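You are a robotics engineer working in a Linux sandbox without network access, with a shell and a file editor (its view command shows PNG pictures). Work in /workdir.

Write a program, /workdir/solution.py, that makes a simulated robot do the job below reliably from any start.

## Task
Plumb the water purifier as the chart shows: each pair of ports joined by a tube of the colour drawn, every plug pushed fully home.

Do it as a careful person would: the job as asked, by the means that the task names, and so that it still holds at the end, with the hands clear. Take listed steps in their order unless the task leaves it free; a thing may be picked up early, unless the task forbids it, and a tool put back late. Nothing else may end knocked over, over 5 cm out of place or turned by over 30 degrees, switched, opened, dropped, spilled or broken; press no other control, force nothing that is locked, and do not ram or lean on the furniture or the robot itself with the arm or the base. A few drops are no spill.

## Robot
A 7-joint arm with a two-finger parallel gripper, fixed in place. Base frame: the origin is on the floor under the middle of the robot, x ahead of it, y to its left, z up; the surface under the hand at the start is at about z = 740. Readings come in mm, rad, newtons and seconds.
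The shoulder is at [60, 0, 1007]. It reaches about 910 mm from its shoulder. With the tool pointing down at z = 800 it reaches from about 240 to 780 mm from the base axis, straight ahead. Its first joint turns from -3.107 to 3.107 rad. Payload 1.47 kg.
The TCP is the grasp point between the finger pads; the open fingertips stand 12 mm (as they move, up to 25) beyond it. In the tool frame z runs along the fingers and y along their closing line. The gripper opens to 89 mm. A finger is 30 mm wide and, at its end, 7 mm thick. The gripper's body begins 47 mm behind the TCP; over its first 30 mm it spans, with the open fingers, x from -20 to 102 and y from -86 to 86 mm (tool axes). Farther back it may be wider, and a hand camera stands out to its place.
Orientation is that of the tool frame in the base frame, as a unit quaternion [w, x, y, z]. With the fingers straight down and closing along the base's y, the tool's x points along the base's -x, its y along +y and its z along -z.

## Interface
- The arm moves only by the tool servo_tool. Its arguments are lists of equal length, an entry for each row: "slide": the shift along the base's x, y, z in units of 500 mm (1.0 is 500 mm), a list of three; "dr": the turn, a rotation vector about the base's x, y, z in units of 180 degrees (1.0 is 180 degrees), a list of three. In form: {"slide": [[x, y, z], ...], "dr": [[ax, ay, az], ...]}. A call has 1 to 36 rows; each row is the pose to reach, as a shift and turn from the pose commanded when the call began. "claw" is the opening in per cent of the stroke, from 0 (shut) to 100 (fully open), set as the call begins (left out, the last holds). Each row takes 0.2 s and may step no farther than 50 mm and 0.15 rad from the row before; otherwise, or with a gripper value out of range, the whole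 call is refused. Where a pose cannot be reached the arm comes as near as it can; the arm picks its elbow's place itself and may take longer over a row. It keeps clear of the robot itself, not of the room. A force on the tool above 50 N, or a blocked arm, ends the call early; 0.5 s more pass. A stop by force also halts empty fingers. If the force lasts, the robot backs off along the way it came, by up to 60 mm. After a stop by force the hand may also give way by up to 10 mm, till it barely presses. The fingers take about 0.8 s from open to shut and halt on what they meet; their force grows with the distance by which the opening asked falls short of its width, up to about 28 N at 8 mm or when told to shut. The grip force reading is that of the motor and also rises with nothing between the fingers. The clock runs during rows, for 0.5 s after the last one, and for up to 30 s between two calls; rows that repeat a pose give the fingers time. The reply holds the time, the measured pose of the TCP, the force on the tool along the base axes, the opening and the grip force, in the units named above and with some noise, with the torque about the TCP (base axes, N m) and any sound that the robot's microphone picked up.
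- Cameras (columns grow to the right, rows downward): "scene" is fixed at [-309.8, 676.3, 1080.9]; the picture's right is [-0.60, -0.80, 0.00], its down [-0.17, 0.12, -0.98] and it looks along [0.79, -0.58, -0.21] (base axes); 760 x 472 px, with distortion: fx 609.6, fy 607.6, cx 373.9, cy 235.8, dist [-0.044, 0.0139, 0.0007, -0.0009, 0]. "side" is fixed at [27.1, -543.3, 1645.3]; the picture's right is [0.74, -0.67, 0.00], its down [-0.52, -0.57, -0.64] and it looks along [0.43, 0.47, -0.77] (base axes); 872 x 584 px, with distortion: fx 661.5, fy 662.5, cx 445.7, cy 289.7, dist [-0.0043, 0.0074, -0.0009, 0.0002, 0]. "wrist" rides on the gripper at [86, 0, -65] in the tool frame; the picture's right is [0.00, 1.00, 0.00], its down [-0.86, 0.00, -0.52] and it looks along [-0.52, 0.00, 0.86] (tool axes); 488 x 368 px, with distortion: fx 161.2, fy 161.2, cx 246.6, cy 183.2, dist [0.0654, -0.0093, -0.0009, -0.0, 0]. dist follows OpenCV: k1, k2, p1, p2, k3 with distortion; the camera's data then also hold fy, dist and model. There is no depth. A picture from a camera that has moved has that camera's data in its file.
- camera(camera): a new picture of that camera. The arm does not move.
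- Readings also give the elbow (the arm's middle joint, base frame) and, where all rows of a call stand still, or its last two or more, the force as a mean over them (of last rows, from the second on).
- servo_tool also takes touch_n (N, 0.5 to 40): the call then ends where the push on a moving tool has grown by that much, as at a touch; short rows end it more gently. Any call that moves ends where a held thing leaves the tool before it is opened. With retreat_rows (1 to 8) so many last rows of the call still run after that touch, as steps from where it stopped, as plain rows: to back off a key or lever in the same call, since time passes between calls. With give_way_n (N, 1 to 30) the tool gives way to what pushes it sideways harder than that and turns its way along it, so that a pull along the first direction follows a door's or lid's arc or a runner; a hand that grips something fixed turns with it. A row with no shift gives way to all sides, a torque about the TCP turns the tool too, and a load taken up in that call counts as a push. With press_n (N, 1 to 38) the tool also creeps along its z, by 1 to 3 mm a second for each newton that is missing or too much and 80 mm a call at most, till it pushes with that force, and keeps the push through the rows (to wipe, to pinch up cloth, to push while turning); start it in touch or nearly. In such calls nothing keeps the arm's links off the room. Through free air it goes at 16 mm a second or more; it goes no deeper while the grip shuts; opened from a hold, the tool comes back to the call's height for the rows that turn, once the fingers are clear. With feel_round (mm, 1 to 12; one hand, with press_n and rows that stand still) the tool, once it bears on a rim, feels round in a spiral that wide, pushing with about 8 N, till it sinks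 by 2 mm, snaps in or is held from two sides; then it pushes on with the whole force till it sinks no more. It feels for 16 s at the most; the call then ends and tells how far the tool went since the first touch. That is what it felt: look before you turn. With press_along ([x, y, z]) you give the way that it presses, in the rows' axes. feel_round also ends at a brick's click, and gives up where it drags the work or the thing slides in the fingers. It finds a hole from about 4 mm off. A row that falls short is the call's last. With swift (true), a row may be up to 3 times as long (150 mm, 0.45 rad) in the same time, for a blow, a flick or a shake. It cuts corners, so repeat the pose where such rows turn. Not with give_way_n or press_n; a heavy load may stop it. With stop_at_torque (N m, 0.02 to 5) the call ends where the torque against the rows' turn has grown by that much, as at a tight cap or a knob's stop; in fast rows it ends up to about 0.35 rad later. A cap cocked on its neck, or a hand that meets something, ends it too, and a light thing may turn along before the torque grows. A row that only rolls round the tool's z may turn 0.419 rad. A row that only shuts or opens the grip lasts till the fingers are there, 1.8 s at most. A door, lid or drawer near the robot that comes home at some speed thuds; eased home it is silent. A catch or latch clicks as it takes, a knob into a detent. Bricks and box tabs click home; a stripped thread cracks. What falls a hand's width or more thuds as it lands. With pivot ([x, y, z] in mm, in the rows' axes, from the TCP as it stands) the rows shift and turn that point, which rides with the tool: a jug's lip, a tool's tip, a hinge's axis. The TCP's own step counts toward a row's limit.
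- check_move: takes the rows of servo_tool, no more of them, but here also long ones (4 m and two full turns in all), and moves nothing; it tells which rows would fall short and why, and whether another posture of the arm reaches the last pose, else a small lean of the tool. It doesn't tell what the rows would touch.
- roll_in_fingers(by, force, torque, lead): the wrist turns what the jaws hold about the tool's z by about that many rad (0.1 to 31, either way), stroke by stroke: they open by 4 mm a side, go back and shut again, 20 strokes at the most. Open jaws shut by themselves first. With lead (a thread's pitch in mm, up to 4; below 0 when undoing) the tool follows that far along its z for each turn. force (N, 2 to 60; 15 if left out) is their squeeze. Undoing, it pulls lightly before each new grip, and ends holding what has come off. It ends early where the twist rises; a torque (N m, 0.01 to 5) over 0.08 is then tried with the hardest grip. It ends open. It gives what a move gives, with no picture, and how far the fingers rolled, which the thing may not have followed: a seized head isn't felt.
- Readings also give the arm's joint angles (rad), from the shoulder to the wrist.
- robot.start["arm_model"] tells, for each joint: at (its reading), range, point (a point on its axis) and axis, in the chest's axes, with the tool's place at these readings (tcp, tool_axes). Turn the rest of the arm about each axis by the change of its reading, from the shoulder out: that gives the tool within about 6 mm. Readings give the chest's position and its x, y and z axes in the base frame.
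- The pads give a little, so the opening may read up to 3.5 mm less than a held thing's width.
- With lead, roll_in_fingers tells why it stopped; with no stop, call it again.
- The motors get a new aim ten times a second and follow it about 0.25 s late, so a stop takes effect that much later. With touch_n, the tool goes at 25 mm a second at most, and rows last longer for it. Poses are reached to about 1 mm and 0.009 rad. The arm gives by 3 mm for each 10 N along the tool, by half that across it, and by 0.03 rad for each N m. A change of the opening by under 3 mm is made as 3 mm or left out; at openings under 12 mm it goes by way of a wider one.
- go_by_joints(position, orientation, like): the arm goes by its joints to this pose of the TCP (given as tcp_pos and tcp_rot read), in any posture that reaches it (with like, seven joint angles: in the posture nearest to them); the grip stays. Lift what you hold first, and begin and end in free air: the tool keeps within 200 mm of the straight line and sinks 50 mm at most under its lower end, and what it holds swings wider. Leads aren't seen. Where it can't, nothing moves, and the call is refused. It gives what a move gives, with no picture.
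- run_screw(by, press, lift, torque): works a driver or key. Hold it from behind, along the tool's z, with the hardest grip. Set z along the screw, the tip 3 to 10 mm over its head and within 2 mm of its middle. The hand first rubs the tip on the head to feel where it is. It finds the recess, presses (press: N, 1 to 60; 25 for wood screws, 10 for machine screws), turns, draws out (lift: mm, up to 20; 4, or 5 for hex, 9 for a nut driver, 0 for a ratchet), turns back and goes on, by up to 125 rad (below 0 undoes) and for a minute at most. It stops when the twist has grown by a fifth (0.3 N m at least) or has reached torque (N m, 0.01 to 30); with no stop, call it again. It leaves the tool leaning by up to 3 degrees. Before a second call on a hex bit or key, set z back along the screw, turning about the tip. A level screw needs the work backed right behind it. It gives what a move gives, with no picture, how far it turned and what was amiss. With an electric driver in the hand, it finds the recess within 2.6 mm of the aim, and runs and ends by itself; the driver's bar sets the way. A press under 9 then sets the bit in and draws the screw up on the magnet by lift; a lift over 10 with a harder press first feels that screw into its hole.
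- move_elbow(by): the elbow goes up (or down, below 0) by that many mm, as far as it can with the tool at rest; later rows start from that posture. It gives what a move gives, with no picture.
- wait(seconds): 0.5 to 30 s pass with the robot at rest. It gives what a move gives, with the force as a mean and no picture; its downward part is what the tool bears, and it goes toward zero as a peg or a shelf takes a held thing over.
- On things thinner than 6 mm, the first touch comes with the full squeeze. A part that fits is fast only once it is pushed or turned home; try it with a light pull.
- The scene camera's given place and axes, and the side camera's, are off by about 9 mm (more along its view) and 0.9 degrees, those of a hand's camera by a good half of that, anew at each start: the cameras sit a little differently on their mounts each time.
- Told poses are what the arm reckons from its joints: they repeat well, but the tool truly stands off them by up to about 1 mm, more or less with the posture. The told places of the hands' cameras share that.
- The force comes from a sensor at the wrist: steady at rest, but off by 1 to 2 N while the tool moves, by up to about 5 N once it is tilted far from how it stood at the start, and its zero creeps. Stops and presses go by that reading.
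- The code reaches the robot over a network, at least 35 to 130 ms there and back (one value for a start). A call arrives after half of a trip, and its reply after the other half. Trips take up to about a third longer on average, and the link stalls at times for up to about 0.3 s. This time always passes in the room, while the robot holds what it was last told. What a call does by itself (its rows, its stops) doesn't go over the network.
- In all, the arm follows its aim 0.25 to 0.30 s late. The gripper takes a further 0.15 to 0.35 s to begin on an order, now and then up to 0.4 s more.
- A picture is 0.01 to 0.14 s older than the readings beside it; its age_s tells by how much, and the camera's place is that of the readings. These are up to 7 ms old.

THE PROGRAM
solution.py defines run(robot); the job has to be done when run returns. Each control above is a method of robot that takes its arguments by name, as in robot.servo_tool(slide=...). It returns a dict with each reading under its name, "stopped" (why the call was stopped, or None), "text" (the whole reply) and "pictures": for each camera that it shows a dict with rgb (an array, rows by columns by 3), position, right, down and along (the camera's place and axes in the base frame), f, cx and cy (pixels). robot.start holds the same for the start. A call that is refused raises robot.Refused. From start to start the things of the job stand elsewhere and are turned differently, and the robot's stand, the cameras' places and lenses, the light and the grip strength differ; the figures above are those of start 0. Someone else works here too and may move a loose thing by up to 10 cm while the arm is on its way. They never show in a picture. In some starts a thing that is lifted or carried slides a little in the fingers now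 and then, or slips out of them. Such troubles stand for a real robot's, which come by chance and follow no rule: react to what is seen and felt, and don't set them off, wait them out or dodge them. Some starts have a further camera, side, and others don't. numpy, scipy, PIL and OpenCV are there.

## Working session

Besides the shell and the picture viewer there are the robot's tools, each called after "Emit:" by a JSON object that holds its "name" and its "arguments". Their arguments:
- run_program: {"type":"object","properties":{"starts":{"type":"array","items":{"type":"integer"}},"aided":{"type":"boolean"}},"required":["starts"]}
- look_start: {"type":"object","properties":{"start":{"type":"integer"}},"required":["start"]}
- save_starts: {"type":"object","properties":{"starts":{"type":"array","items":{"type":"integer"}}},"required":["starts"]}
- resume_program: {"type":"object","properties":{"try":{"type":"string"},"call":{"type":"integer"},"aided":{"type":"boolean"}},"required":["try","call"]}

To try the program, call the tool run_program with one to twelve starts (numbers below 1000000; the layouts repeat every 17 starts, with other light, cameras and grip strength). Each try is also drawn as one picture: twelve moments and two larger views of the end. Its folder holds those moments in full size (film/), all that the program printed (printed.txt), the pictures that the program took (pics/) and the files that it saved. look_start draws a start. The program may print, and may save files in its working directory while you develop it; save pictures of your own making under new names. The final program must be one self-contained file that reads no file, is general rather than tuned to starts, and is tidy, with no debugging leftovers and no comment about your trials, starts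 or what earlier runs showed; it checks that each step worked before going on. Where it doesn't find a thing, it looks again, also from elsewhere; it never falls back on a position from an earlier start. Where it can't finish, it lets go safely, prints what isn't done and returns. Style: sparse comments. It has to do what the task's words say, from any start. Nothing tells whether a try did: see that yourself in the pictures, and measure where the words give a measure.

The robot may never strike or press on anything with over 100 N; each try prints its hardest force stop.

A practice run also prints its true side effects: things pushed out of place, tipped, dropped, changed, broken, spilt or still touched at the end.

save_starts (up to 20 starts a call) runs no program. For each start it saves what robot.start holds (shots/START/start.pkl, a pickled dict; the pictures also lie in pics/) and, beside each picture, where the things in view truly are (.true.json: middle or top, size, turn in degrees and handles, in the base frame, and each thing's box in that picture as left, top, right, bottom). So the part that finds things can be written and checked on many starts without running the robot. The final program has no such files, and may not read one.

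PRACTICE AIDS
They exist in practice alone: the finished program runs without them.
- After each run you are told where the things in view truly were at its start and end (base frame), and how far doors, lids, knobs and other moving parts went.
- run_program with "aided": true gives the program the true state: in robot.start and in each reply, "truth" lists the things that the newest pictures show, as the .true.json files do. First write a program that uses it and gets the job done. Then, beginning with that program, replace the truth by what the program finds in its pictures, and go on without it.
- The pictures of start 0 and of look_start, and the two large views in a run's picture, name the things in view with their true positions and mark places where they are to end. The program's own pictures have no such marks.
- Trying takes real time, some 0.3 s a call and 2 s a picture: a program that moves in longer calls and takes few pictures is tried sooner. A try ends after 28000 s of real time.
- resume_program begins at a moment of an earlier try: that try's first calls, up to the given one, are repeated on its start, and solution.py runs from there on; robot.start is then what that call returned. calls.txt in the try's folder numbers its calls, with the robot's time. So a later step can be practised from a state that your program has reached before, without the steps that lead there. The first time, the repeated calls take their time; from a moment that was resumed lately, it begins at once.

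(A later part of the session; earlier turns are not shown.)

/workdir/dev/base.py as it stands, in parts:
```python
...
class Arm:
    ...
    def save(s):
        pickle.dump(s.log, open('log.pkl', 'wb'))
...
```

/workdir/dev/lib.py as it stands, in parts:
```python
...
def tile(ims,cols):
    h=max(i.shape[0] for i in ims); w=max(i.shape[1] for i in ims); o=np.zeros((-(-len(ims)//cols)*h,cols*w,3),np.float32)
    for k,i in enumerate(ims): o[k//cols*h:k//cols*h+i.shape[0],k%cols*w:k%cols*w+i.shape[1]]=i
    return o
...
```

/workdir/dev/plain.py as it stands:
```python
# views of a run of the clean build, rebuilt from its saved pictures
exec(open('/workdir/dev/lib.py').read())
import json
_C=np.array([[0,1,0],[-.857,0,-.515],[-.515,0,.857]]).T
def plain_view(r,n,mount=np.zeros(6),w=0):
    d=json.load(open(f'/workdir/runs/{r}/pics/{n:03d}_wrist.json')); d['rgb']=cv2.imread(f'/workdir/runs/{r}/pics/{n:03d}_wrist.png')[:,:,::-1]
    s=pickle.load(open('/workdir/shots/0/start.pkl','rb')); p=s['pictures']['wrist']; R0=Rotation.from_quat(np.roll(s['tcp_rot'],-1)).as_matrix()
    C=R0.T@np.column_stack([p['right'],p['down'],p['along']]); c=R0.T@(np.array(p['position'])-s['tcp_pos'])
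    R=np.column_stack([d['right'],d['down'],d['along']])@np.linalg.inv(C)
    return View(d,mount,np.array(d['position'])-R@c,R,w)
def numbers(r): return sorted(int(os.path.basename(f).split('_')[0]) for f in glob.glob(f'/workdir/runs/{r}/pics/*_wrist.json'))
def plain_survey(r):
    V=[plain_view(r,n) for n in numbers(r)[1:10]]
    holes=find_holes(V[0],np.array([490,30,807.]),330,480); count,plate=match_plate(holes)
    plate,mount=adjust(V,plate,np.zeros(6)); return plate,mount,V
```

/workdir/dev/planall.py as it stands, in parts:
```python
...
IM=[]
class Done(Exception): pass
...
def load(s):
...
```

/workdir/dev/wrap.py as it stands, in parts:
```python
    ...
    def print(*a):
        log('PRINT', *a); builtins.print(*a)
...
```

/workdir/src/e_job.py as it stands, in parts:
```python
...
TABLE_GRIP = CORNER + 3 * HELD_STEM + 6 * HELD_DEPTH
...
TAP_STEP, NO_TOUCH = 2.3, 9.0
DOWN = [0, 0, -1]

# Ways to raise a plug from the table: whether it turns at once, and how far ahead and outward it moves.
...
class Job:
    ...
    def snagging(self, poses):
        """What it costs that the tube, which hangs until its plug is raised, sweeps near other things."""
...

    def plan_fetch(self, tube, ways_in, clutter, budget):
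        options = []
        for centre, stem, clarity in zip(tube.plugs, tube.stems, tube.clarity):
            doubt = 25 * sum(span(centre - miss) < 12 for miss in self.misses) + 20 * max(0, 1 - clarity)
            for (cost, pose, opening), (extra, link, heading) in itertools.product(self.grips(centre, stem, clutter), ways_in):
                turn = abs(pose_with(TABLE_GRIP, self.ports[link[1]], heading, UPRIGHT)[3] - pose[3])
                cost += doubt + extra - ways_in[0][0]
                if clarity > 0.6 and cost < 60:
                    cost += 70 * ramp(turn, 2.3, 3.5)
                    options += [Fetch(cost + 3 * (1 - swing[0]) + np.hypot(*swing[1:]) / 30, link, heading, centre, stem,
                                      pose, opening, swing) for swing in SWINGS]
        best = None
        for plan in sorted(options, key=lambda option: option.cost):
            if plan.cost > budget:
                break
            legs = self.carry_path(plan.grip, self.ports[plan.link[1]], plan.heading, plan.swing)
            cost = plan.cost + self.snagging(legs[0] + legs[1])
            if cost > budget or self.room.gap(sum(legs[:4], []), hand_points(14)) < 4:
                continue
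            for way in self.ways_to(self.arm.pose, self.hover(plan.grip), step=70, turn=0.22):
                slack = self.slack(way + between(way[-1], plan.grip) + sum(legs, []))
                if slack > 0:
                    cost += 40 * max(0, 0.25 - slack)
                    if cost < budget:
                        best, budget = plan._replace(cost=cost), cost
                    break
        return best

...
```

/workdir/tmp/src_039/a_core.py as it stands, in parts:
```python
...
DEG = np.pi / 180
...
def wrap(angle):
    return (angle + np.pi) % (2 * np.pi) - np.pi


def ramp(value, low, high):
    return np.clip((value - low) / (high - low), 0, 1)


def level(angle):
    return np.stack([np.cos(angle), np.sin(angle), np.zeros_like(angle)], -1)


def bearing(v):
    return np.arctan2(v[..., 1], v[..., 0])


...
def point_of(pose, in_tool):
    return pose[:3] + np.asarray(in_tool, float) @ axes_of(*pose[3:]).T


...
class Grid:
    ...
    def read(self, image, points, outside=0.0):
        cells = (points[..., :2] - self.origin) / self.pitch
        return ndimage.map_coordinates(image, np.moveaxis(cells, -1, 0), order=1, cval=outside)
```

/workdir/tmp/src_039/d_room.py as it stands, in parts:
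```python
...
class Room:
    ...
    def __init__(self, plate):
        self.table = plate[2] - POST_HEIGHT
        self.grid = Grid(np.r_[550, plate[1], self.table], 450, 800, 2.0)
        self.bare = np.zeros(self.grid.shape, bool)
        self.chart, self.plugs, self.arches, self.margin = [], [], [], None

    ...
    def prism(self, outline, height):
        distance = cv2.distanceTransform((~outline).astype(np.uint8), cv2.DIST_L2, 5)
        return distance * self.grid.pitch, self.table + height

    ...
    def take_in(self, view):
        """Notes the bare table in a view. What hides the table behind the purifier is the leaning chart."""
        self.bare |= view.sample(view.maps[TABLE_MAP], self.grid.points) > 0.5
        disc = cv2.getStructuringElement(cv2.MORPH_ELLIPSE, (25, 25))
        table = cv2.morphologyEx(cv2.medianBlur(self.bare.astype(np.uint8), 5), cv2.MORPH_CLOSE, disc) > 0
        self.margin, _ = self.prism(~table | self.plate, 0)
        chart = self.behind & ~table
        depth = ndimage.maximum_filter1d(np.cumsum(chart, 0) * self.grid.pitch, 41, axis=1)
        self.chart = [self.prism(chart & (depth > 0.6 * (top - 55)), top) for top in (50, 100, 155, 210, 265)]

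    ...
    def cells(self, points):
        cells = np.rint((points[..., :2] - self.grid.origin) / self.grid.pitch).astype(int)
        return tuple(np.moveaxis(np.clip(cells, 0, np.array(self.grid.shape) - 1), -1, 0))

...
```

Emit:
{"name": "run_program", "arguments": {"starts": [157,158,159,162,164,165,171,174,175,176,179,181]}}

```text
start 157: the program ran to its end; ended at 737 s after 461 calls; force stops 0; side effects: none; picture: runs/040_start157/film.png
truly, at the start (base frame, mm): red tube middle [533.0, 273.0, 745.0]; red tube plug middle [409.0, 280.0, 747.0], turned -93.0 degrees; red tube plug middle [657.0, 267.0, 747.0], turned -93.0 degrees; white tube middle [501.0, -278.0, 745.0]; white tube plug middle [376.0, -282.0, 747.0], turned -88.0 degrees; white tube plug middle [625.0, -275.0, 747.0], turned -88.0 degrees; white tube middle [465.0, 297.0, 745.0]; white tube plug middle [341.0, 301.0, 747.0], turned -92.0 degrees; white tube plug middle [590.0, 294.0, 747.0], turned -92.0 degrees; white tube middle [584.0, 331.0, 745.0]; white tube plug middle [459.0, 332.0, 747.0], turned -91.0 degrees; white tube plug middle [708.0, 329.0, 747.0], turned -91.0 degrees; blue tube middle [585.0, -369.0, 745.0]; blue tube plug middle [472.0, -421.0, 747.0], turned -65.0 degrees; blue tube plug middle [700.0, -321.0, 747.0], turned -68.0 degrees; blue tube middle [616.0, 414.0, 745.0]
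truly, at the end (base frame, mm): red tube middle [420.0, 175.0, 879.0]; red tube plug middle [415.0, 209.0, 812.0], turned -164.0 degrees; red tube plug middle [424.0, 140.0, 812.0], turned 179.0 degrees; white tube middle [440.0, -114.0, 877.0]; white tube plug middle [476.0, -108.0, 812.0], turned 175.0 degrees; white tube plug middle [406.0, -103.0, 812.0], turned -2.0 degrees; white tube middle [575.0, 163.0, 879.0]; white tube plug middle [585.0, 197.0, 812.0], turned 180.0 degrees; white tube plug middle [563.0, 130.0, 812.0], turned -180.0 degrees; white tube middle [488.0, 170.0, 879.0]; white tube plug middle [481.0, 205.0, 812.0], turned -151.0 degrees; white tube plug middle [493.0, 135.0, 812.0], turned 177.0 degrees; blue tube middle [579.0, -124.0, 878.0]; blue tube plug middle [616.0, -118.0, 812.0], turned 177.0 degrees; blue tube plug middle [545.0, -113.0, 812.0], turned -13.0 degrees; blue tube middle [642.0, 159.0, 879.0]

start 158: the program ran to its end; ended at 925 s after 628 calls; force stops 2, the hardest at 50 N; side effects: none; picture: runs/040_start158/film.png
truly, at the start (base frame, mm): red tube middle [512.0, 369.0, 745.0]; red tube plug middle [388.0, 378.0, 747.0], turned -94.0 degrees; red tube plug middle [636.0, 360.0, 747.0], turned -94.0 degrees; white tube middle [586.0, -170.0, 745.0]; white tube plug middle [462.0, -177.0, 747.0], turned -87.0 degrees; white tube plug middle [711.0, -163.0, 747.0], turned -87.0 degrees; white tube middle [517.0, 414.0, 745.0]; white tube plug middle [392.0, 410.0, 747.0], turned -88.0 degrees; white tube plug middle [641.0, 417.0, 747.0], turned -88.0 degrees; white tube middle [569.0, 461.0, 745.0]; white tube plug middle [444.0, 457.0, 747.0], turned -89.0 degrees; white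 tube plug middle [693.0, 463.0, 747.0], turned -89.0 degrees; blue tube middle [526.0, -209.0, 745.0]; blue tube plug middle [402.0, -216.0, 747.0], turned -87.0 degrees; blue tube plug middle [650.0, -201.0, 747.0], turned -87.0 degrees; blue tube middle [585.0, 509.0, 745.0]
truly, at the end (base frame, mm): red tube middle [372.0, 245.0, 879.0]; red tube plug middle [365.0, 279.0, 812.0], turned -156.0 degrees; red tube plug middle [377.0, 210.0, 812.0], turned -179.0 degrees; white tube middle [406.0, -43.0, 878.0]; white tube plug middle [443.0, -35.0, 812.0], turned 174.0 degrees; white tube plug middle [372.0, -34.0, 812.0], turned -1.0 degrees; white tube middle [438.0, 244.0, 879.0]; white tube plug middle [431.0, 277.0, 812.0], turned 172.0 degrees; white tube plug middle [447.0, 208.0, 812.0], turned -179.0 degrees; white tube middle [526.0, 242.0, 879.0]; white tube plug middle [535.0, 275.0, 812.0], turned 176.0 degrees; white tube plug middle [517.0, 207.0, 812.0], turned -179.0 degrees; blue tube middle [545.0, -46.0, 878.0]; blue tube plug middle [583.0, -38.0, 812.0], turned -161.0 degrees; blue tube plug middle [512.0, -37.0, 812.0], turned -26.0 degrees; blue tube middle [595.0, 240.0, 879.0]

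start 159: the program ran to its end; ended at 880 s after 579 calls; force stops 2, the hardest at 50 N; side effects: none; picture: runs/040_start159/film.png
truly, at the start (base frame, mm): red tube middle [442.0, 421.0, 745.0]; red tube plug middle [317.0, 429.0, 747.0], turned -94.0 degrees; red tube plug middle [566.0, 412.0, 747.0], turned -94.0 degrees; white tube middle [534.0, -117.0, 745.0]; white tube plug middle [413.0, -145.0, 747.0], turned -77.0 degrees; white tube plug middle [655.0, -87.0, 747.0], turned -76.0 degrees; white tube middle [435.0, 463.0, 745.0]; white tube plug middle [310.0, 467.0, 747.0], turned -92.0 degrees; white tube plug middle [559.0, 458.0, 747.0], turned -92.0 degrees; white tube middle [481.0, 517.0, 745.0]; white tube plug middle [357.0, 506.0, 747.0], turned -85.0 degrees; white tube plug middle [605.0, 528.0, 747.0], turned -85.0 degrees; blue tube middle [469.0, -91.0, 745.0]; blue tube plug middle [344.0, -91.0, 747.0], turned -90.0 degrees; blue tube plug middle [593.0, -90.0, 747.0], turned -89.0 degrees; blue tube middle [412.0, 607.0, 745.0]
truly, at the end (base frame, mm): red tube middle [343.0, 321.0, 879.0]; red tube plug middle [347.0, 286.0, 812.0], turned -7.0 degrees; red tube plug middle [337.0, 355.0, 812.0], turned 31.0 degrees; white tube middle [373.0, 34.0, 878.0]; white tube plug middle [410.0, 40.0, 812.0], turned 172.0 degrees; white tube plug middle [339.0, 43.0, 812.0], turned -3.0 degrees; white tube middle [497.0, 316.0, 879.0]; white tube plug middle [506.0, 350.0, 812.0], turned -178.0 degrees; white tube plug middle [487.0, 282.0, 812.0], turned -180.0 degrees; white tube middle [411.0, 320.0, 879.0]; white tube plug middle [402.0, 353.0, 812.0], turned -152.0 degrees; white tube plug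 middle [417.0, 284.0, 812.0], turned 178.0 degrees; blue tube middle [513.0, 28.0, 877.0]; blue tube plug middle [550.0, 36.0, 812.0], turned -178.0 degrees; blue tube plug middle [479.0, 38.0, 812.0], turned -3.0 degrees; blue tube middle [566.0, 314.0, 879.0]

start 162: the program ran to its end; ended at 806 s after 480 calls; force stops 2, the hardest at 50 N; side effects: none; picture: runs/040_start162/film.png
truly, at the start (base frame, mm): red tube middle [653.0, 230.0, 745.0]; red tube plug middle [536.0, 190.0, 747.0], turned -72.0 degrees; red tube plug middle [768.0, 278.0, 747.0], turned -67.0 degrees; white tube middle [585.0, -316.0, 745.0]; white tube plug middle [460.0, -316.0, 747.0], turned -90.0 degrees; white tube plug middle [709.0, -317.0, 747.0], turned -90.0 degrees; white tube middle [604.0, 295.0, 749.0]; white tube plug middle [482.0, 271.0, 747.0], turned 101.0 degrees; white tube plug middle [725.0, 326.0, 747.0], turned 102.0 degrees; white tube middle [658.0, 253.0, 748.0]; white tube plug middle [595.0, 361.0, 747.0], turned -153.0 degrees; white tube plug middle [717.0, 143.0, 749.0], turned -156.0 degrees; blue tube middle [613.0, -371.0, 745.0]; blue tube plug middle [488.0, -376.0, 747.0], turned -87.0 degrees; blue tube plug middle [737.0, -365.0, 747.0], turned -87.0 degrees; blue tube middle [600.0, 377.0, 745.0]
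truly, at the end (base frame, mm): red tube middle [437.0, 113.0, 879.0]; red tube plug middle [430.0, 146.0, 812.0], turned 156.0 degrees; red tube plug middle [446.0, 78.0, 812.0], turned -131.0 degrees; white tube middle [490.0, -172.0, 878.0]; white tube plug middle [526.0, -162.0, 812.0], turned 179.0 degrees; white tube plug middle [456.0, -165.0, 812.0], turned 2.0 degrees; white tube middle [504.0, 114.0, 879.0]; white tube plug middle [496.0, 149.0, 812.0], turned 88.0 degrees; white tube plug middle [516.0, 81.0, 812.0], turned -60.0 degrees; white tube middle [592.0, 119.0, 879.0]; white tube plug middle [586.0, 84.0, 812.0], turned 27.0 degrees; white tube plug middle [600.0, 153.0, 812.0], turned -13.0 degrees; blue tube middle [631.0, -166.0, 877.0]; blue tube plug middle [666.0, -157.0, 812.0], turned 179.0 degrees; blue tube plug middle [596.0, -160.0, 812.0], turned 3.0 degrees; blue tube middle [662.0, 121.0, 879.0]
retrying: the port is not where it was

start 164: the program ran to its end; ended at 957 s after 675 calls; force stops 0; side effects: none; picture: runs/040_start164/film.png
truly, at the start (base frame, mm): red tube middle [502.0, 358.0, 745.0]; red tube plug middle [377.0, 352.0, 747.0], turned -87.0 degrees; red tube plug middle [626.0, 364.0, 747.0], turned -87.0 degrees; white tube middle [517.0, -191.0, 745.0]; white tube plug middle [394.0, -173.0, 747.0], turned -98.0 degrees; white tube plug middle [640.0, -210.0, 747.0], turned -99.0 degrees; white tube middle [553.0, 417.0, 745.0]; white tube plug middle [431.0, 392.0, 747.0], turned -78.0 degrees; white tube plug middle [675.0, 443.0, 747.0], turned -78.0 degrees; white tube middle [525.0, 474.0, 745.0]; white tube plug middle [401.0, 471.0, 747.0], turned -89.0 degrees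; white tube plug middle [650.0, 476.0, 747.0], turned -89.0 degrees; blue tube middle [444.0, -201.0, 745.0]; blue tube plug middle [322.0, -175.0, 747.0], turned -102.0 degrees; blue tube plug middle [566.0, -228.0, 747.0], turned -102.0 degrees; blue tube middle [440.0, 525.0, 745.0]
truly, at the end (base frame, mm): red tube middle [349.0, 238.0, 879.0]; red tube plug middle [343.0, 272.0, 812.0], turned -167.0 degrees; red tube plug middle [355.0, 203.0, 812.0], turned -177.0 degrees; white tube middle [383.0, -49.0, 878.0]; white tube plug middle [421.0, -42.0, 813.0], turned 169.0 degrees; white tube plug middle [350.0, -40.0, 812.0], turned 1.0 degrees; white tube middle [503.0, 236.0, 879.0]; white tube plug middle [513.0, 269.0, 812.0], turned 162.0 degrees; white tube plug middle [495.0, 201.0, 812.0], turned -178.0 degrees; white tube middle [416.0, 237.0, 879.0]; white tube plug middle [409.0, 271.0, 812.0], turned 173.0 degrees; white tube plug middle [425.0, 202.0, 812.0], turned -177.0 degrees; blue tube middle [524.0, -51.0, 878.0]; blue tube plug middle [561.0, -44.0, 813.0], turned 173.0 degrees; blue tube plug middle [490.0, -43.0, 812.0], turned -1.0 degrees; blue tube middle [571.0, 234.0, 879.0]

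start 165: the program ran to its end; ended at 835 s after 511 calls; force stops 3, the hardest at 50 N; side effects: none; picture: runs/040_start165/film.png
truly, at the start (base frame, mm): red tube middle [535.0, 345.0, 745.0]; red tube plug middle [411.0, 346.0, 747.0], turned -90.0 degrees; red tube plug middle [660.0, 345.0, 747.0], turned -90.0 degrees; white tube middle [555.0, -323.0, 748.0]; white tube plug middle [565.0, -199.0, 747.0], turned -97.0 degrees; white tube plug middle [537.0, -446.0, 747.0], turned 163.0 degrees; white tube middle [578.0, 415.0, 745.0]; white tube plug middle [454.0, 401.0, 747.0], turned -83.0 degrees; white tube plug middle [702.0, 429.0, 747.0], turned -84.0 degrees; white tube middle [508.0, 426.0, 745.0]; white tube plug middle [384.0, 411.0, 747.0], turned -83.0 degrees; white tube plug middle [631.0, 441.0, 747.0], turned -83.0 degrees; blue tube middle [636.0, -313.0, 751.0]; blue tube plug middle [619.0, -436.0, 747.0], turned -9.0 degrees; blue tube plug middle [653.0, -190.0, 747.0], turned -7.0 degrees; blue tube middle [531.0, 554.0, 745.0]
truly, at the end (base frame, mm): red tube middle [462.0, 237.0, 879.0]; red tube plug middle [453.0, 270.0, 812.0], turned -162.0 degrees; red tube plug middle [471.0, 203.0, 812.0], turned -172.0 degrees; white tube middle [522.0, -42.0, 878.0]; white tube plug middle [558.0, -35.0, 812.0], turned -64.0 degrees; white tube plug middle [487.0, -40.0, 812.0], turned -108.0 degrees; white tube middle [531.0, 242.0, 879.0]; white tube plug middle [519.0, 275.0, 812.0], turned -152.0 degrees; white tube plug middle [541.0, 208.0, 812.0], turned -175.0 degrees; white tube middle [618.0, 247.0, 879.0]; white tube plug middle [623.0, 282.0, 812.0], turned -163.0 degrees; white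 tube plug middle [611.0, 213.0, 812.0], turned 179.0 degrees; blue tube middle [663.0, -35.0, 877.0]; blue tube plug middle [698.0, -26.0, 812.0], turned 155.0 degrees; blue tube plug middle [627.0, -31.0, 812.0], turned 25.0 degrees; blue tube middle [687.0, 253.0, 879.0]

start 171: the program ran to its end; ended at 835 s after 540 calls; force stops 3, the hardest at 50 N; side effects: none; picture: runs/040_start171/film.png
truly, at the start (base frame, mm): red tube middle [472.0, 391.0, 748.0]; red tube plug middle [358.0, 342.0, 752.0], turned -65.0 degrees; red tube plug middle [579.0, 454.0, 747.0], turned -58.0 degrees; white tube middle [415.0, -153.0, 745.0]; white tube plug middle [290.0, -151.0, 747.0], turned -91.0 degrees; white tube plug middle [539.0, -155.0, 747.0], turned -91.0 degrees; white tube middle [413.0, 379.0, 745.0]; white tube plug middle [290.0, 394.0, 747.0], turned -95.0 degrees; white tube plug middle [535.0, 355.0, 747.0], turned -103.0 degrees; white tube middle [375.0, 477.0, 745.0]; white tube plug middle [251.0, 479.0, 747.0], turned -91.0 degrees; white tube plug middle [500.0, 475.0, 747.0], turned -91.0 degrees; blue tube middle [539.0, -270.0, 752.0]; blue tube plug middle [429.0, -327.0, 747.0], turned 177.0 degrees; blue tube plug middle [647.0, -208.0, 747.0], turned 49.0 degrees; blue tube middle [497.0, 537.0, 745.0]
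truly, at the end (base frame, mm): red tube middle [275.0, 274.0, 879.0]; red tube plug middle [273.0, 308.0, 812.0], turned 139.0 degrees; red tube plug middle [280.0, 239.0, 812.0], turned -115.0 degrees; white tube middle [295.0, -15.0, 878.0]; white tube plug middle [332.0, -10.0, 812.0], turned 175.0 degrees; white tube plug middle [261.0, -4.0, 812.0], turned -3.0 degrees; white tube middle [431.0, 261.0, 879.0]; white tube plug middle [442.0, 295.0, 812.0], turned 158.0 degrees; white tube plug middle [420.0, 228.0, 812.0], turned -159.0 degrees; white tube middle [367.0, 276.0, 860.0]; white tube plug middle [338.0, 303.0, 812.0], turned -150.0 degrees; white tube plug middle [350.0, 233.0, 812.0], turned 176.0 degrees; blue tube middle [434.0, -26.0, 877.0]; blue tube plug middle [401.0, -15.0, 812.0], turned 135.0 degrees; blue tube plug middle [471.0, -20.0, 812.0], turned 39.0 degrees; blue tube middle [499.0, 257.0, 879.0]

start 174: the program ran to its end; ended at 1010 s after 695 calls; force stops 3, the hardest at 50 N; side effects: none; picture: runs/040_start174/film.png
truly, at the start (base frame, mm): red tube middle [533.0, 273.0, 745.0]; red tube plug middle [409.0, 280.0, 747.0], turned -93.0 degrees; red tube plug middle [657.0, 267.0, 747.0], turned -93.0 degrees; white tube middle [501.0, -278.0, 745.0]; white tube plug middle [376.0, -282.0, 747.0], turned -88.0 degrees; white tube plug middle [625.0, -275.0, 747.0], turned -88.0 degrees; white tube middle [465.0, 297.0, 745.0]; white tube plug middle [341.0, 301.0, 747.0], turned -92.0 degrees; white tube plug middle [590.0, 294.0, 747.0], turned -92.0 degrees; white tube middle [584.0, 331.0, 745.0]; white tube plug middle [459.0, 332.0, 747.0], turned -91.0 degrees; white tube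 plug middle [708.0, 329.0, 747.0], turned -91.0 degrees; blue tube middle [585.0, -369.0, 745.0]; blue tube plug middle [472.0, -421.0, 747.0], turned -65.0 degrees; blue tube plug middle [700.0, -321.0, 747.0], turned -68.0 degrees; blue tube middle [616.0, 414.0, 745.0]
truly, at the end (base frame, mm): red tube middle [420.0, 175.0, 879.0]; red tube plug middle [415.0, 209.0, 812.0], turned -165.0 degrees; red tube plug middle [424.0, 140.0, 812.0], turned 177.0 degrees; white tube middle [440.0, -113.0, 878.0]; white tube plug middle [476.0, -108.0, 812.0], turned 165.0 degrees; white tube plug middle [406.0, -103.0, 812.0], turned -1.0 degrees; white tube middle [574.0, 163.0, 879.0]; white tube plug middle [585.0, 197.0, 812.0], turned -179.0 degrees; white tube plug middle [563.0, 130.0, 812.0], turned 176.0 degrees; white tube middle [488.0, 170.0, 879.0]; white tube plug middle [481.0, 205.0, 812.0], turned -152.0 degrees; white tube plug middle [493.0, 135.0, 812.0], turned 176.0 degrees; blue tube middle [579.0, -123.0, 878.0]; blue tube plug middle [616.0, -118.0, 812.0], turned -168.0 degrees; blue tube plug middle [546.0, -113.0, 812.0], turned -24.0 degrees; blue tube middle [642.0, 159.0, 879.0]

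start 175: the program ran to its end; ended at 1014 s after 655 calls; force stops 3, the hardest at 50 N; side effects: none; picture: runs/040_start175/film.png
truly, at the start (base frame, mm): red tube middle [512.0, 369.0, 745.0]; red tube plug middle [388.0, 378.0, 747.0], turned -94.0 degrees; red tube plug middle [636.0, 360.0, 747.0], turned -94.0 degrees; white tube middle [586.0, -170.0, 745.0]; white tube plug middle [462.0, -177.0, 747.0], turned -87.0 degrees; white tube plug middle [711.0, -163.0, 747.0], turned -87.0 degrees; white tube middle [517.0, 414.0, 745.0]; white tube plug middle [392.0, 410.0, 747.0], turned -88.0 degrees; white tube plug middle [641.0, 417.0, 747.0], turned -88.0 degrees; white tube middle [569.0, 461.0, 745.0]; white tube plug middle [444.0, 457.0, 747.0], turned -89.0 degrees; white tube plug middle [693.0, 463.0, 747.0], turned -89.0 degrees; blue tube middle [526.0, -209.0, 745.0]; blue tube plug middle [402.0, -216.0, 747.0], turned -87.0 degrees; blue tube plug middle [650.0, -201.0, 747.0], turned -87.0 degrees; blue tube middle [585.0, 509.0, 745.0]
truly, at the end (base frame, mm): red tube middle [371.0, 245.0, 879.0]; red tube plug middle [365.0, 279.0, 812.0], turned -164.0 degrees; red tube plug middle [377.0, 210.0, 812.0], turned -178.0 degrees; white tube middle [406.0, -43.0, 878.0]; white tube plug middle [443.0, -35.0, 812.0], turned 175.0 degrees; white tube plug middle [372.0, -34.0, 812.0], turned -4.0 degrees; white tube middle [438.0, 244.0, 879.0]; white tube plug middle [431.0, 277.0, 812.0], turned 171.0 degrees; white tube plug middle [447.0, 208.0, 812.0], turned -178.0 degrees; white tube middle [525.0, 241.0, 879.0]; white tube plug middle [535.0, 275.0, 812.0], turned 176.0 degrees; white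 tube plug middle [517.0, 207.0, 812.0], turned -178.0 degrees; blue tube middle [546.0, -45.0, 878.0]; blue tube plug middle [583.0, -38.0, 812.0], turned 176.0 degrees; blue tube plug middle [512.0, -37.0, 812.0], turned -2.0 degrees; blue tube middle [595.0, 241.0, 879.0]
retrying: a move ended early: stopped in row 4: the held thing left the tool; the commanded pose is now the measured one

start 176: the program ran to its end; ended at 829 s after 540 calls; force stops 1, the hardest at 50 N; side effects: none; picture: runs/040_start176/film.png
truly, at the start (base frame, mm): red tube middle [442.0, 421.0, 745.0]; red tube plug middle [317.0, 429.0, 747.0], turned -94.0 degrees; red tube plug middle [566.0, 412.0, 747.0], turned -94.0 degrees; white tube middle [534.0, -117.0, 745.0]; white tube plug middle [413.0, -145.0, 747.0], turned -77.0 degrees; white tube plug middle [655.0, -87.0, 747.0], turned -76.0 degrees; white tube middle [435.0, 463.0, 745.0]; white tube plug middle [310.0, 467.0, 747.0], turned -92.0 degrees; white tube plug middle [559.0, 458.0, 747.0], turned -92.0 degrees; white tube middle [481.0, 517.0, 745.0]; white tube plug middle [357.0, 506.0, 747.0], turned -85.0 degrees; white tube plug middle [605.0, 528.0, 747.0], turned -85.0 degrees; blue tube middle [469.0, -91.0, 745.0]; blue tube plug middle [344.0, -91.0, 747.0], turned -90.0 degrees; blue tube plug middle [593.0, -90.0, 747.0], turned -89.0 degrees; blue tube middle [412.0, 607.0, 745.0]
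truly, at the end (base frame, mm): red tube middle [342.0, 321.0, 879.0]; red tube plug middle [347.0, 286.0, 812.0], turned -4.0 degrees; red tube plug middle [336.0, 355.0, 812.0], turned 24.0 degrees; white tube middle [373.0, 34.0, 878.0]; white tube plug middle [410.0, 40.0, 812.0], turned 168.0 degrees; white tube plug middle [339.0, 43.0, 812.0], turned 3.0 degrees; white tube middle [497.0, 316.0, 879.0]; white tube plug middle [506.0, 350.0, 812.0], turned -178.0 degrees; white tube plug middle [487.0, 282.0, 812.0], turned 177.0 degrees; white tube middle [410.0, 319.0, 879.0]; white tube plug middle [402.0, 353.0, 812.0], turned -162.0 degrees; white tube plug middle [417.0, 284.0, 812.0], turned -178.0 degrees; blue tube middle [513.0, 29.0, 878.0]; blue tube plug middle [550.0, 36.0, 812.0], turned -180.0 degrees; blue tube plug middle [479.0, 38.0, 812.0], turned -2.0 degrees; blue tube middle [566.0, 314.0, 879.0]

start 179: the program ran to its end; ended at 960 s after 611 calls; force stops 5, the hardest at 50 N; side effects: purifier plug pump out on the floor; purifier plug membrane in on the floor; picture: runs/040_start179/film.png
truly, at the start (base frame, mm): red tube middle [653.0, 230.0, 745.0]; red tube plug middle [536.0, 190.0, 747.0], turned -72.0 degrees; red tube plug middle [768.0, 278.0, 747.0], turned -67.0 degrees; white tube middle [585.0, -316.0, 745.0]; white tube plug middle [460.0, -316.0, 747.0], turned -90.0 degrees; white tube plug middle [709.0, -317.0, 747.0], turned -90.0 degrees; white tube middle [604.0, 295.0, 749.0]; white tube plug middle [482.0, 271.0, 747.0], turned 101.0 degrees; white tube plug middle [725.0, 326.0, 747.0], turned 102.0 degrees; white tube middle [658.0, 253.0, 748.0]; white tube plug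 middle [595.0, 361.0, 747.0], turned -153.0 degrees; white tube plug middle [717.0, 143.0, 749.0], turned -156.0 degrees; blue tube middle [613.0, -371.0, 745.0]; blue tube plug middle [488.0, -376.0, 747.0], turned -87.0 degrees; blue tube plug middle [737.0, -365.0, 747.0], turned -87.0 degrees; blue tube middle [600.0, 377.0, 745.0]
truly, at the end (base frame, mm): red tube middle [437.0, 112.0, 879.0]; red tube plug middle [430.0, 146.0, 812.0], turned 160.0 degrees; red tube plug middle [446.0, 78.0, 812.0], turned -131.0 degrees; white tube middle [490.0, -172.0, 878.0]; white tube plug middle [526.0, -162.0, 812.0], turned 178.0 degrees; white tube plug middle [456.0, -165.0, 812.0], turned 2.0 degrees; white tube middle [505.0, 114.0, 879.0]; white tube plug middle [496.0, 149.0, 812.0], turned 94.0 degrees; white tube plug middle [516.0, 81.0, 812.0], turned -64.0 degrees; white tube middle [233.0, 467.0, 5.0]; white tube plug middle [357.0, 464.0, 7.0], turned 87.0 degrees; white tube plug middle [108.0, 470.0, 7.0], turned 90.0 degrees; blue tube middle [631.0, -166.0, 877.0]; blue tube plug middle [666.0, -157.0, 812.0], turned -168.0 degrees; blue tube plug middle [596.0, -160.0, 812.0], turned -14.0 degrees; blue tube middle [661.0, 122.0, 879.0]
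retrying: a move ended early: stopped in row 7: the held thing left the tool; the commanded pose is now the measured one
retrying: a move ended early: stopped in row 9: the held thing left the tool; the commanded pose is now the measured one
retrying: a move ended early: stopped in row 24: the held thing left the tool; the commanded pose is now the measured one
not done: the white tube from MEMBRANE IN to PUMP OUT

start 181: the program ran to its end; ended at 906 s after 607 calls; force stops 5, the hardest at 51 N; side effects: none; picture: runs/040_start181/film.png
truly, at the start (base frame, mm): red tube middle [502.0, 358.0, 745.0]; red tube plug middle [377.0, 352.0, 747.0], turned -87.0 degrees; red tube plug middle [626.0, 364.0, 747.0], turned -87.0 degrees; white tube middle [517.0, -191.0, 745.0]; white tube plug middle [394.0, -173.0, 747.0], turned -98.0 degrees; white tube plug middle [640.0, -210.0, 747.0], turned -99.0 degrees; white tube middle [553.0, 417.0, 745.0]; white tube plug middle [431.0, 392.0, 747.0], turned -78.0 degrees; white tube plug middle [675.0, 443.0, 747.0], turned -78.0 degrees; white tube middle [525.0, 474.0, 745.0]; white tube plug middle [401.0, 471.0, 747.0], turned -89.0 degrees; white tube plug middle [650.0, 476.0, 747.0], turned -89.0 degrees; blue tube middle [444.0, -201.0, 745.0]; blue tube plug middle [322.0, -175.0, 747.0], turned -102.0 degrees; blue tube plug middle [566.0, -228.0, 747.0], turned -102.0 degrees; blue tube middle [440.0, 525.0, 745.0]
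truly, at the end (base frame, mm): red tube middle [350.0, 238.0, 879.0]; red tube plug middle [343.0, 272.0, 812.0], turned -157.0 degrees; red tube plug middle [355.0, 203.0, 812.0], turned -177.0 degrees; white tube middle [384.0, -49.0, 878.0]; white tube plug middle [421.0, -42.0, 812.0], turned 178.0 degrees; white tube plug middle [350.0, -40.0, 812.0], turned -2.0 degrees; white tube middle [504.0, 236.0, 879.0]; white tube plug middle [513.0, 269.0, 812.0], turned 164.0 degrees; white tube plug middle [495.0, 201.0, 812.0], turned 177.0 degrees; white tube middle [416.0, 237.0, 879.0]; white tube plug middle [409.0, 271.0, 812.0], turned 177.0 degrees; white tube plug middle [425.0, 202.0, 812.0], turned -174.0 degrees; blue tube middle [524.0, -51.0, 878.0]; blue tube plug middle [561.0, -44.0, 812.0], turned 174.0 degrees; blue tube plug middle [490.0, -43.0, 812.0], turned -1.0 degrees; blue tube middle [572.0, 234.0, 879.0]
```

```bash
cd /workdir; cat > tmp/pp.py <<'E'
import sys
exec(open('/workdir/dev/plain.py').read())
r=sys.argv[1]
for n in numbers(r):
    if int(sys.argv[2])<=n<=int(sys.argv[3]):
        v=plain_view(r,n); h=bearing(v.tool[:,1])+np.pi/2
        print(n,np.round(v.tcp).astype(int).tolist(),round(wrap(h)/DEG),round(np.arctan2(v.tool[:,2]@level(h),-v.tool[2,2])/DEG),end=' | ')
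E
python tmp/pp.py 040_start179 300 900
```

```text
302 [588, -225, 968] -93 26 | 304 [582, -329, 930] -93 29 | 310 [662, -138, 860] 92 -40 | 315 [665, -137, 860] 92 -40 | 352 [564, 241, 974] 92 14 | 355 [666, 379, 817] -32 50 | 361 [656, 66, 862] -88 -40 | 380 [652, 121, 1026] 92 16 | 382 [648, 149, 972] 95 28 | 384 [638, 256, 936] 95 30 | 389 [663, 174, 859] 88 -40 | 407 [563, 239, 974] 92 14 | 409 [662, 311, 816] 14 51 | 416 [515, 62, 861] -87 -40 | 421 [516, 62, 860] -87 -40 | 454 [512, 116, 1025] 92 16 | 456 [523, 141, 972] 78 28 | 458 [542, 240, 949] 80 29 | 464 [481, 161, 860] 137 -40 | 469 [481, 162, 858] 137 -40 | 504 [564, 237, 974] 93 14 | 506 [594, 366, 816] 119 0 | 516 [551, 52, 998] 92 14 | 519 [560, -127, 999] -88 14 | 522 [563, 238, 973] 92 14 | 524 [589, 341, 816] 102 50 | 535 [551, 52, 998] 92 14 | 538 [559, -127, 998] -88 14 | 541 [559, 333, 973] 92 14 | 543 [707, 256, 816] 21 50 | 549 [444, 59, 860] -88 -40 | 567 [442, 113, 1026] 92 16 | 569 [446, 140, 971] 83 28 | 571 [459, 245, 941] 84 30 | 576 [417, 161, 860] 124 -40 | 581 [418, 162, 859] 124 -40 | 610 [563, 237, 974] 93 14 | 612 [563, 237, 974] 93 14 | 614 [559, 333, 973] 93 14 | 616 [559, 332, 973] 93 14 | 618 [495, 179, 973] 93 14 | 620 [495, 180, 973] 93 14 | 622 [663, 226, 993] 93 14 | 627 [587, -312, 973] -88 14 | 631 [664, 227, 994] 92 14 | 635 [587, -311, 974] -88 14 | 638 [562, 238, 973] 92 14 | 641 [590, -406, 974] -88 14 | 644 [562, 238, 973] 92 14 | 647 [590, -406, 974] -88 14 | 652 [559, 333, 973] 92 14 | 655 [516, -259, 974] -88 14 | 658 [559, 331, 973] 92 14 | 661 [514, -261, 972] -88 14 | 664 [551, 53, 999] 92 14 | 667 [561, -127, 999] -87 14 | 
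```

View /workdir/runs/040_start179/film.png

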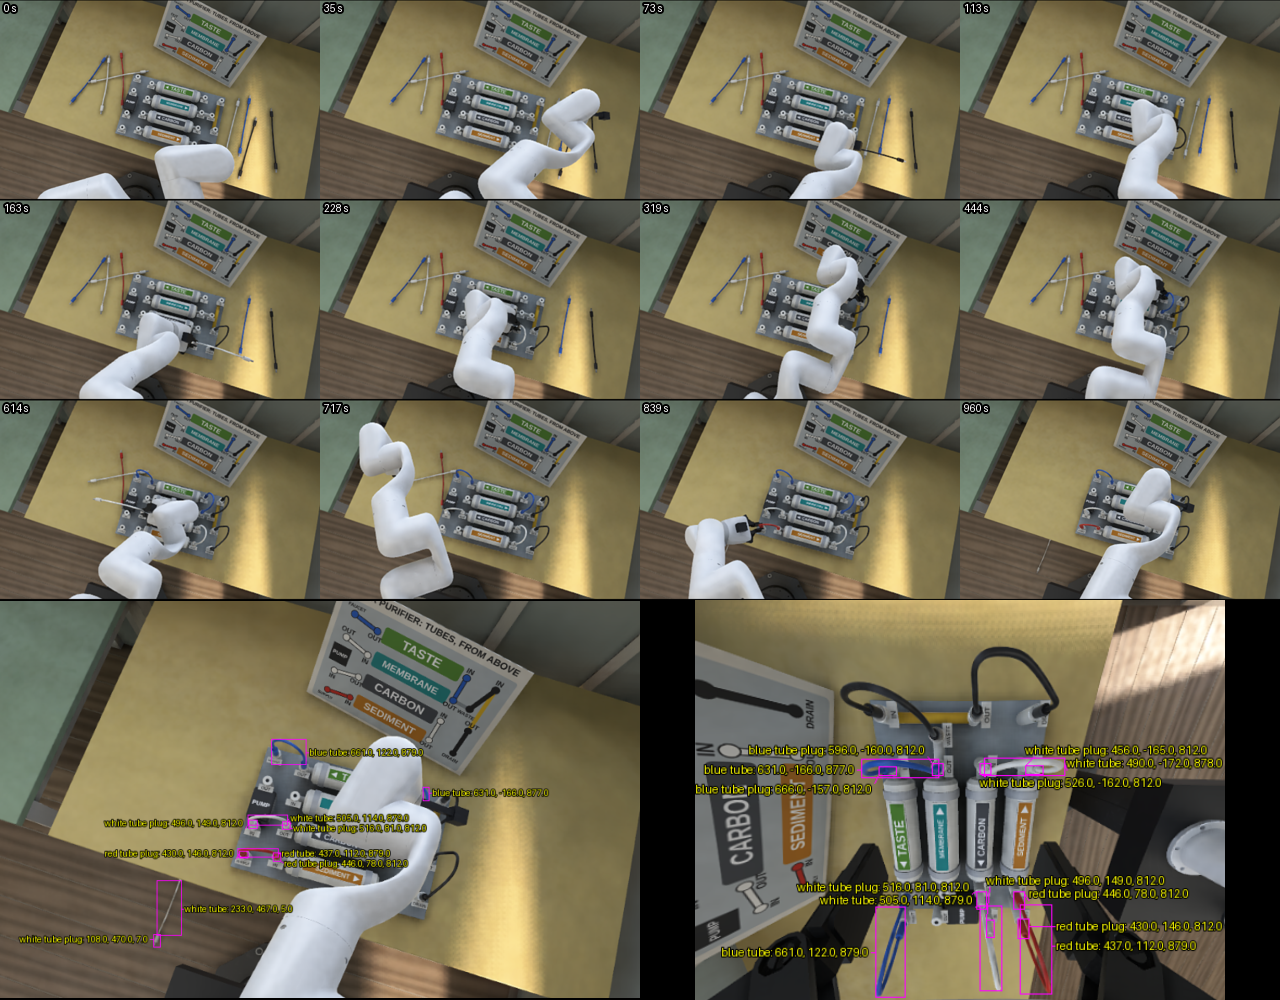

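```bash
cd /workdir && cat dev/planall.py dev/fake.py; nproc
```

```text
# offline: whole-job planning on every layout, optionally with one tube moved.  usage: planall.py SEEDS(comma) [layouts]
exec(open('/workdir/dev/fake.py').read())
import copy
RUNS={}
for r in sorted(glob.glob('runs/02[0124]_*')+glob.glob('runs/03[5-9]_*')):
    if os.path.exists(r+'/views.pkl') and os.path.exists(r+'/ports.pkl'): RUNS[int(r.split('start')[1])%17]=r
IM=[]
class Done(Exception): pass
def moved(t,shift,turn,about):
    f=lambda p: swung(p[None],about,np.array([turn]))[0]+shift
    m=Tube(t.colour,f(t.curve),f(t.plugs),swung(t.stems[None],np.zeros(3),np.array([turn]))[0],t.clarity,t.score); m.layer=time.time(); return m
def load(s):
    c=f'tmp/lay_{s}.pkl'; j,L,V=offline_job(RUNS[s]); tubes={}
    old=pickle.load(open(c,'rb')) if os.path.exists(c) else None
    for l in [l for l in L if l['tag'] in('view_side','run')]:
        v=view_of(l,j.arm.mount); side=j.side_of(v.place)
        if side in tubes: continue
        v.maps=j.palette.maps(v,0.3); j.room.take_in(v); spot,_=j.side_view(side,0)
        tubes[side]=old[side] if old else lying_tubes(v,Grid(np.r_[spot[:2],j.room.table+7],330,260,1.5),{0,1,2,3},j.room)
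    pickle.dump(tubes,open(c,'wb')); return j,tubes
def sim(j,tubes,seed):
    tubes={k:list(v) for k,v in tubes.items()}; out=[]; rng=np.random.default_rng(seed*100+s)
    j.misses=[]; j.tries=collections.Counter(); j.begun=[]; j.plugged={}; j.home=set()
    for side in tubes if seed else ():
        for _ in range(50):
            i=rng.integers(len(tubes[side])); t=tubes[side][i]
            m=moved(t,rng.uniform(40,100)*level(rng.uniform(0,7)),rng.uniform(-.6,.6),t.plugs.mean(0))
            if j.room.margin[j.room.cells(m.line)].min()>10: tubes[side][i]=m; break
    n=0
    while (steps:=j.steps()) and n<30:
        n+=1; _,method,side=min(steps,key=lambda s:s[0]); j.tries[side]+=1
        put(j,j.side_view(side,0)[1]); T=tubes.get(side,[])
        for t in T:
            if not hasattr(t,'layer'): t.layer=(t.covering-t.covered) if n<3 or t.covered or t.covering else n
        for t in T:
            X=[o for o in T if o is not t and span(t.line[:,None]-o.line[None]).min()<3]
            t.covered=sum(o.layer>t.layer for o in X); t.covering=len(X)-t.covered
        if os.environ.get('PIC'):
            im=np.dstack([np.clip(j.room.margin*3,0,200)]*3).astype(np.uint8).copy(); im[j.room.chart[0][0]<1]=(0,90,0)
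            for t in T: cv2.polylines(im,[np.array(j.room.cells(t.line)).T[:,::-1].astype(np.int32)],False,[(255,0,0),(255,255,255),(0,80,255),(0,0,0)][t.colour],3)
            IM.append(im[::-1,::-1][:380,400:760] if side<0 else im[::-1,::-1][:380,40:400])
        tube,plan=j.choose(T,j.tries[side]<9)
        if plan:
            legs=j.carry_path(plan.grip,j.ports[plan.link[1]],plan.heading,plan.swing); sn=j.snagging(legs[0]+legs[1]); turn=(legs[-1][-1][3]-plan.grip[3])/DEG
            out.append(plan.link[0][:3]+(f'[c{plan.cost:.0f} t{turn:.0f} s{sn:.0f} {plan.swing}]'.replace(' ',',').replace(',,',',') if plan.swing!=(1,0,0) or sn>5 or abs(turn)>150 else ''))
            j.begun.append(plan.link); j.plugged.update({plan.link[1]:0,plan.link[2]:0}); j.home|=set(plan.link[1:]); T.remove(tube); j.tries[side]=0
        elif tube:
            rec={}
            def pld(hold,way,back,cl):
                p=Job.plan_lay_down(j,hold,way,back,cl); rec.update(hold=hold,path=p); return p
            def travel(goal,**k):
                if k.get('claw')!=0: raise Done
            def go(path,**k): rec.update(draw=path); raise Done
            j.plan_lay_down=pld; j.travel=travel; j.go=go
            try: j.lay_out(tube,[o for o in T if o is not tube])
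            except Setback as e: out.append('!'+COLOURS[tube.colour][:3]+str(np.round(tube.plugs[:,:2]).astype(int).tolist()).replace(' ',''))
            except Done:
                if 'draw' in rec: d=rec['draw']; T[T.index(tube)]=moved(tube,np.r_[(d[-1]-d[0])[:2],0]*70/80,0,tube.plugs[0]); out.append('DRAW')
                else: h,p=rec['hold'],rec['path'][-1]; T[T.index(tube)]=moved(tube,np.r_[(p-h)[:2],0],p[3]-h[3],h[:3]); out.append('LAY'+COLOURS[tube.colour][:3])
        else: out.append('-')
    return len(j.todo),out
for s in (map(int,sys.argv[2].split(',')) if len(sys.argv)>2 else range(17)):
    j,tubes=load(s)
    for seed in map(int,sys.argv[1].split(',')):
        t0=time.time(); left,out=sim(j,tubes,seed)
        print(s,seed,{int(k):len(v) for k,v in tubes.items()} if not seed else '','LEFT %d'%left if left else 'ok',' '.join(out[:18]),'%.0fs'%(time.time()-t0),flush=True)
if IM: save('tmp/o.png',tile(IM[:10],5))
# offline stand-in for the robot: kinematics only, to exercise the planner
exec(open('/workdir/dev/lib.py').read())
import time
def offline_job(r):
    L=views_of(r); s=int(r.split('start')[1])%17; start=pickle.load(open(f'/workdir/shots/{s}/start.pkl','rb'))
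    class R:
        Refused=KeyError
        def check_move(s,**k): return dict(text='ok')
    R.start=start
    j=Job.__new__(Job); j.robot=R(); j.arm=Arm(j.robot); j.posture=Posture(start)
    S=[l for l in L if l['tag']=='survey']
    if os.path.exists(r+'/ports.pkl'): ports,mount=pickle.load(open(r+'/ports.pkl','rb'))[:2]
    V=[view_of(l,mount) for l in S]; j.ports=ports; j.arm.mount=mount
    P=np.array([ports[n] for n in PORTS]); plate=least_squares(lambda x:(places_of(x)-P).ravel(),np.r_[P.mean(0),0]).x; j.room=Room(plate); j.set_plate(plate); j.palette=Palette(V,ports); j.inspected=False
    for v in V: v.maps=j.palette.maps(v,0.3); j.room.take_in(v)
    j.height=j.room.centre[2]+165; j.todo=list(LINKS); j.misses=[]; j.bad_headings=[]; j.tries=collections.Counter(); j.begun=[]; j.plugged={}; j.home=set()
    return j,L,V
def put(j,pose):
    j.arm.pose=np.array(pose); j.arm.commanded=axes_of(*pose[3:]); j.arm.reply=dict(j.arm.reply); j.arm.reply['joint angles']=j.posture.upright(pose)
2
```

```bash
cd /workdir && python - <<'E'
p='src/d_room.py'; s=open(p).read()
s=s.replace("self.chart, self.plugs, self.arches, self.margin = [], [], [], None","self.chart, self.plugs, self.arches, self.margin, self.inside = [], [], [], None, None")
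s=s.replace("""        self.margin, _ = self.prism(~table | self.plate, 0)
""","""        self.margin, _ = self.prism(~table | self.plate, 0)
        self.inside, _ = self.prism(cv2.morphologyEx(np.uint8(table | self.plate | self.behind), cv2.MORPH_CLOSE, disc) == 0, 0)
""")
open(p,'w').write(s)
p='src/e_job.py'; s=open(p).read()
s=s.replace("""    def plan_fetch(self""",'''    def overhang(self, poses):
        """What it costs that the carried tube reaches out over the table's edge."""
        middles = np.array([point_of(pose, TABLE_GRIP) - 115 * level(pose[3]) for pose in poses])
        return OVER * ramp(self.room.inside[self.room.cells(middles)], 60, 10).mean()

    def plan_fetch(self''')
s=s.replace("cost = plan.cost + self.snagging(legs[0] + legs[1])","cost = plan.cost + self.snagging(legs[0] + legs[1]) + self.overhang(sum(legs[1:], []))")
s=s.replace("DOWN = [0, 0, -1]","DOWN = [0, 0, -1]\nOVER = 1e-6")
open(p,'w').write(s)
p='dev/planall.py'; s=open(p).read()
s=s.replace("class Done(Exception): pass","class Done(Exception): pass\nOVER=float(os.environ.get('OVER',1e-6)); OV=[]")
s=s.replace("            out.append(plan.link[0][:3]+(","            ov=j.overhang(sum(legs[1:],[]))/OVER; OV.append(ov)\n            out.append(plan.link[0][:3]+('<%d>'%(100*ov) if ov>.1 else '')+(")
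s=s.replace("if IM: save","print('mean overhang %.3f'%np.mean(OV))\nif IM: save")
open(p,'w').write(s)
E
cat > tmp/in.py <<'E'
import sys; sys.argv=['x','0','0']
src=open('dev/planall.py').read(); exec(src[:src.index('for s in (map')])
ims=[]
for s in (1,9,13,4,12,6):
    j,t=load(s); ims.append(np.dstack([np.clip(j.room.inside*3,0,255)]*2+[j.room.plate*255.])[::-1,::-1][::2,::2])
save('tmp/o.png',tile(ims,3))
E
python tmp/in.py; (python dev/planall.py 0 0,1,2,3,4,5,6,7,8 > tmp/pa.txt &  python dev/planall.py 0 9,10,11,12,13,14,15,16 > tmp/pb.txt; wait); cat tmp/pa.txt tmp/pb.txt | sed 's/{[^}]*}//' | cut -c1-230
```

```text
0 0  ok bla blu LAYwhi bla whi red LAYwhi whi blu whi 5s
1 0  ok LAYblu bla bla<15> blu whi whi blu red whi 10s
2 0  ok bla bla blu whi whi whi blu red 6s
3 0  ok bla<10> bla blu whi whi LAYred red LAYwhi whi blu 11s
4 0  ok LAYbla bla<12> LAYbla bla blu whi whi blu red whi 10s
5 0  ok bla bla blu whi red whi whi blu 5s
6 0  ok bla bla whi DRAW blu whi whi blu LAYred red 5s
7 0  LEFT 4 bla bla<14> whi blu - - - - - - - - - - - - - - 1s
8 0  LEFT 4 bla bla whi blu - - - - - - - - - - - - - - 3s
mean overhang 0.010
9 0  ok bla bla blu whi LAYwhi red blu whi whi 11s
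10 0  ok bla whi bla blu whi whi blu LAYred red 9s
11 0  ok bla bla whi blu red whi whi blu 2s
12 0  ok LAYwhi LAYblu LAYwhi whi whi blu LAYred bla bla blu<15> whi red 13s
13 0  ok bla blu bla whi<14> whi red whi blu 10s
14 0  ok bla bla blu whi red whi whi blu 3s
15 0  ok bla bla blu whi red whi whi blu 3s
16 0  ok bla bla whi blu whi whi blu red 4s
mean overhang 0.006
```

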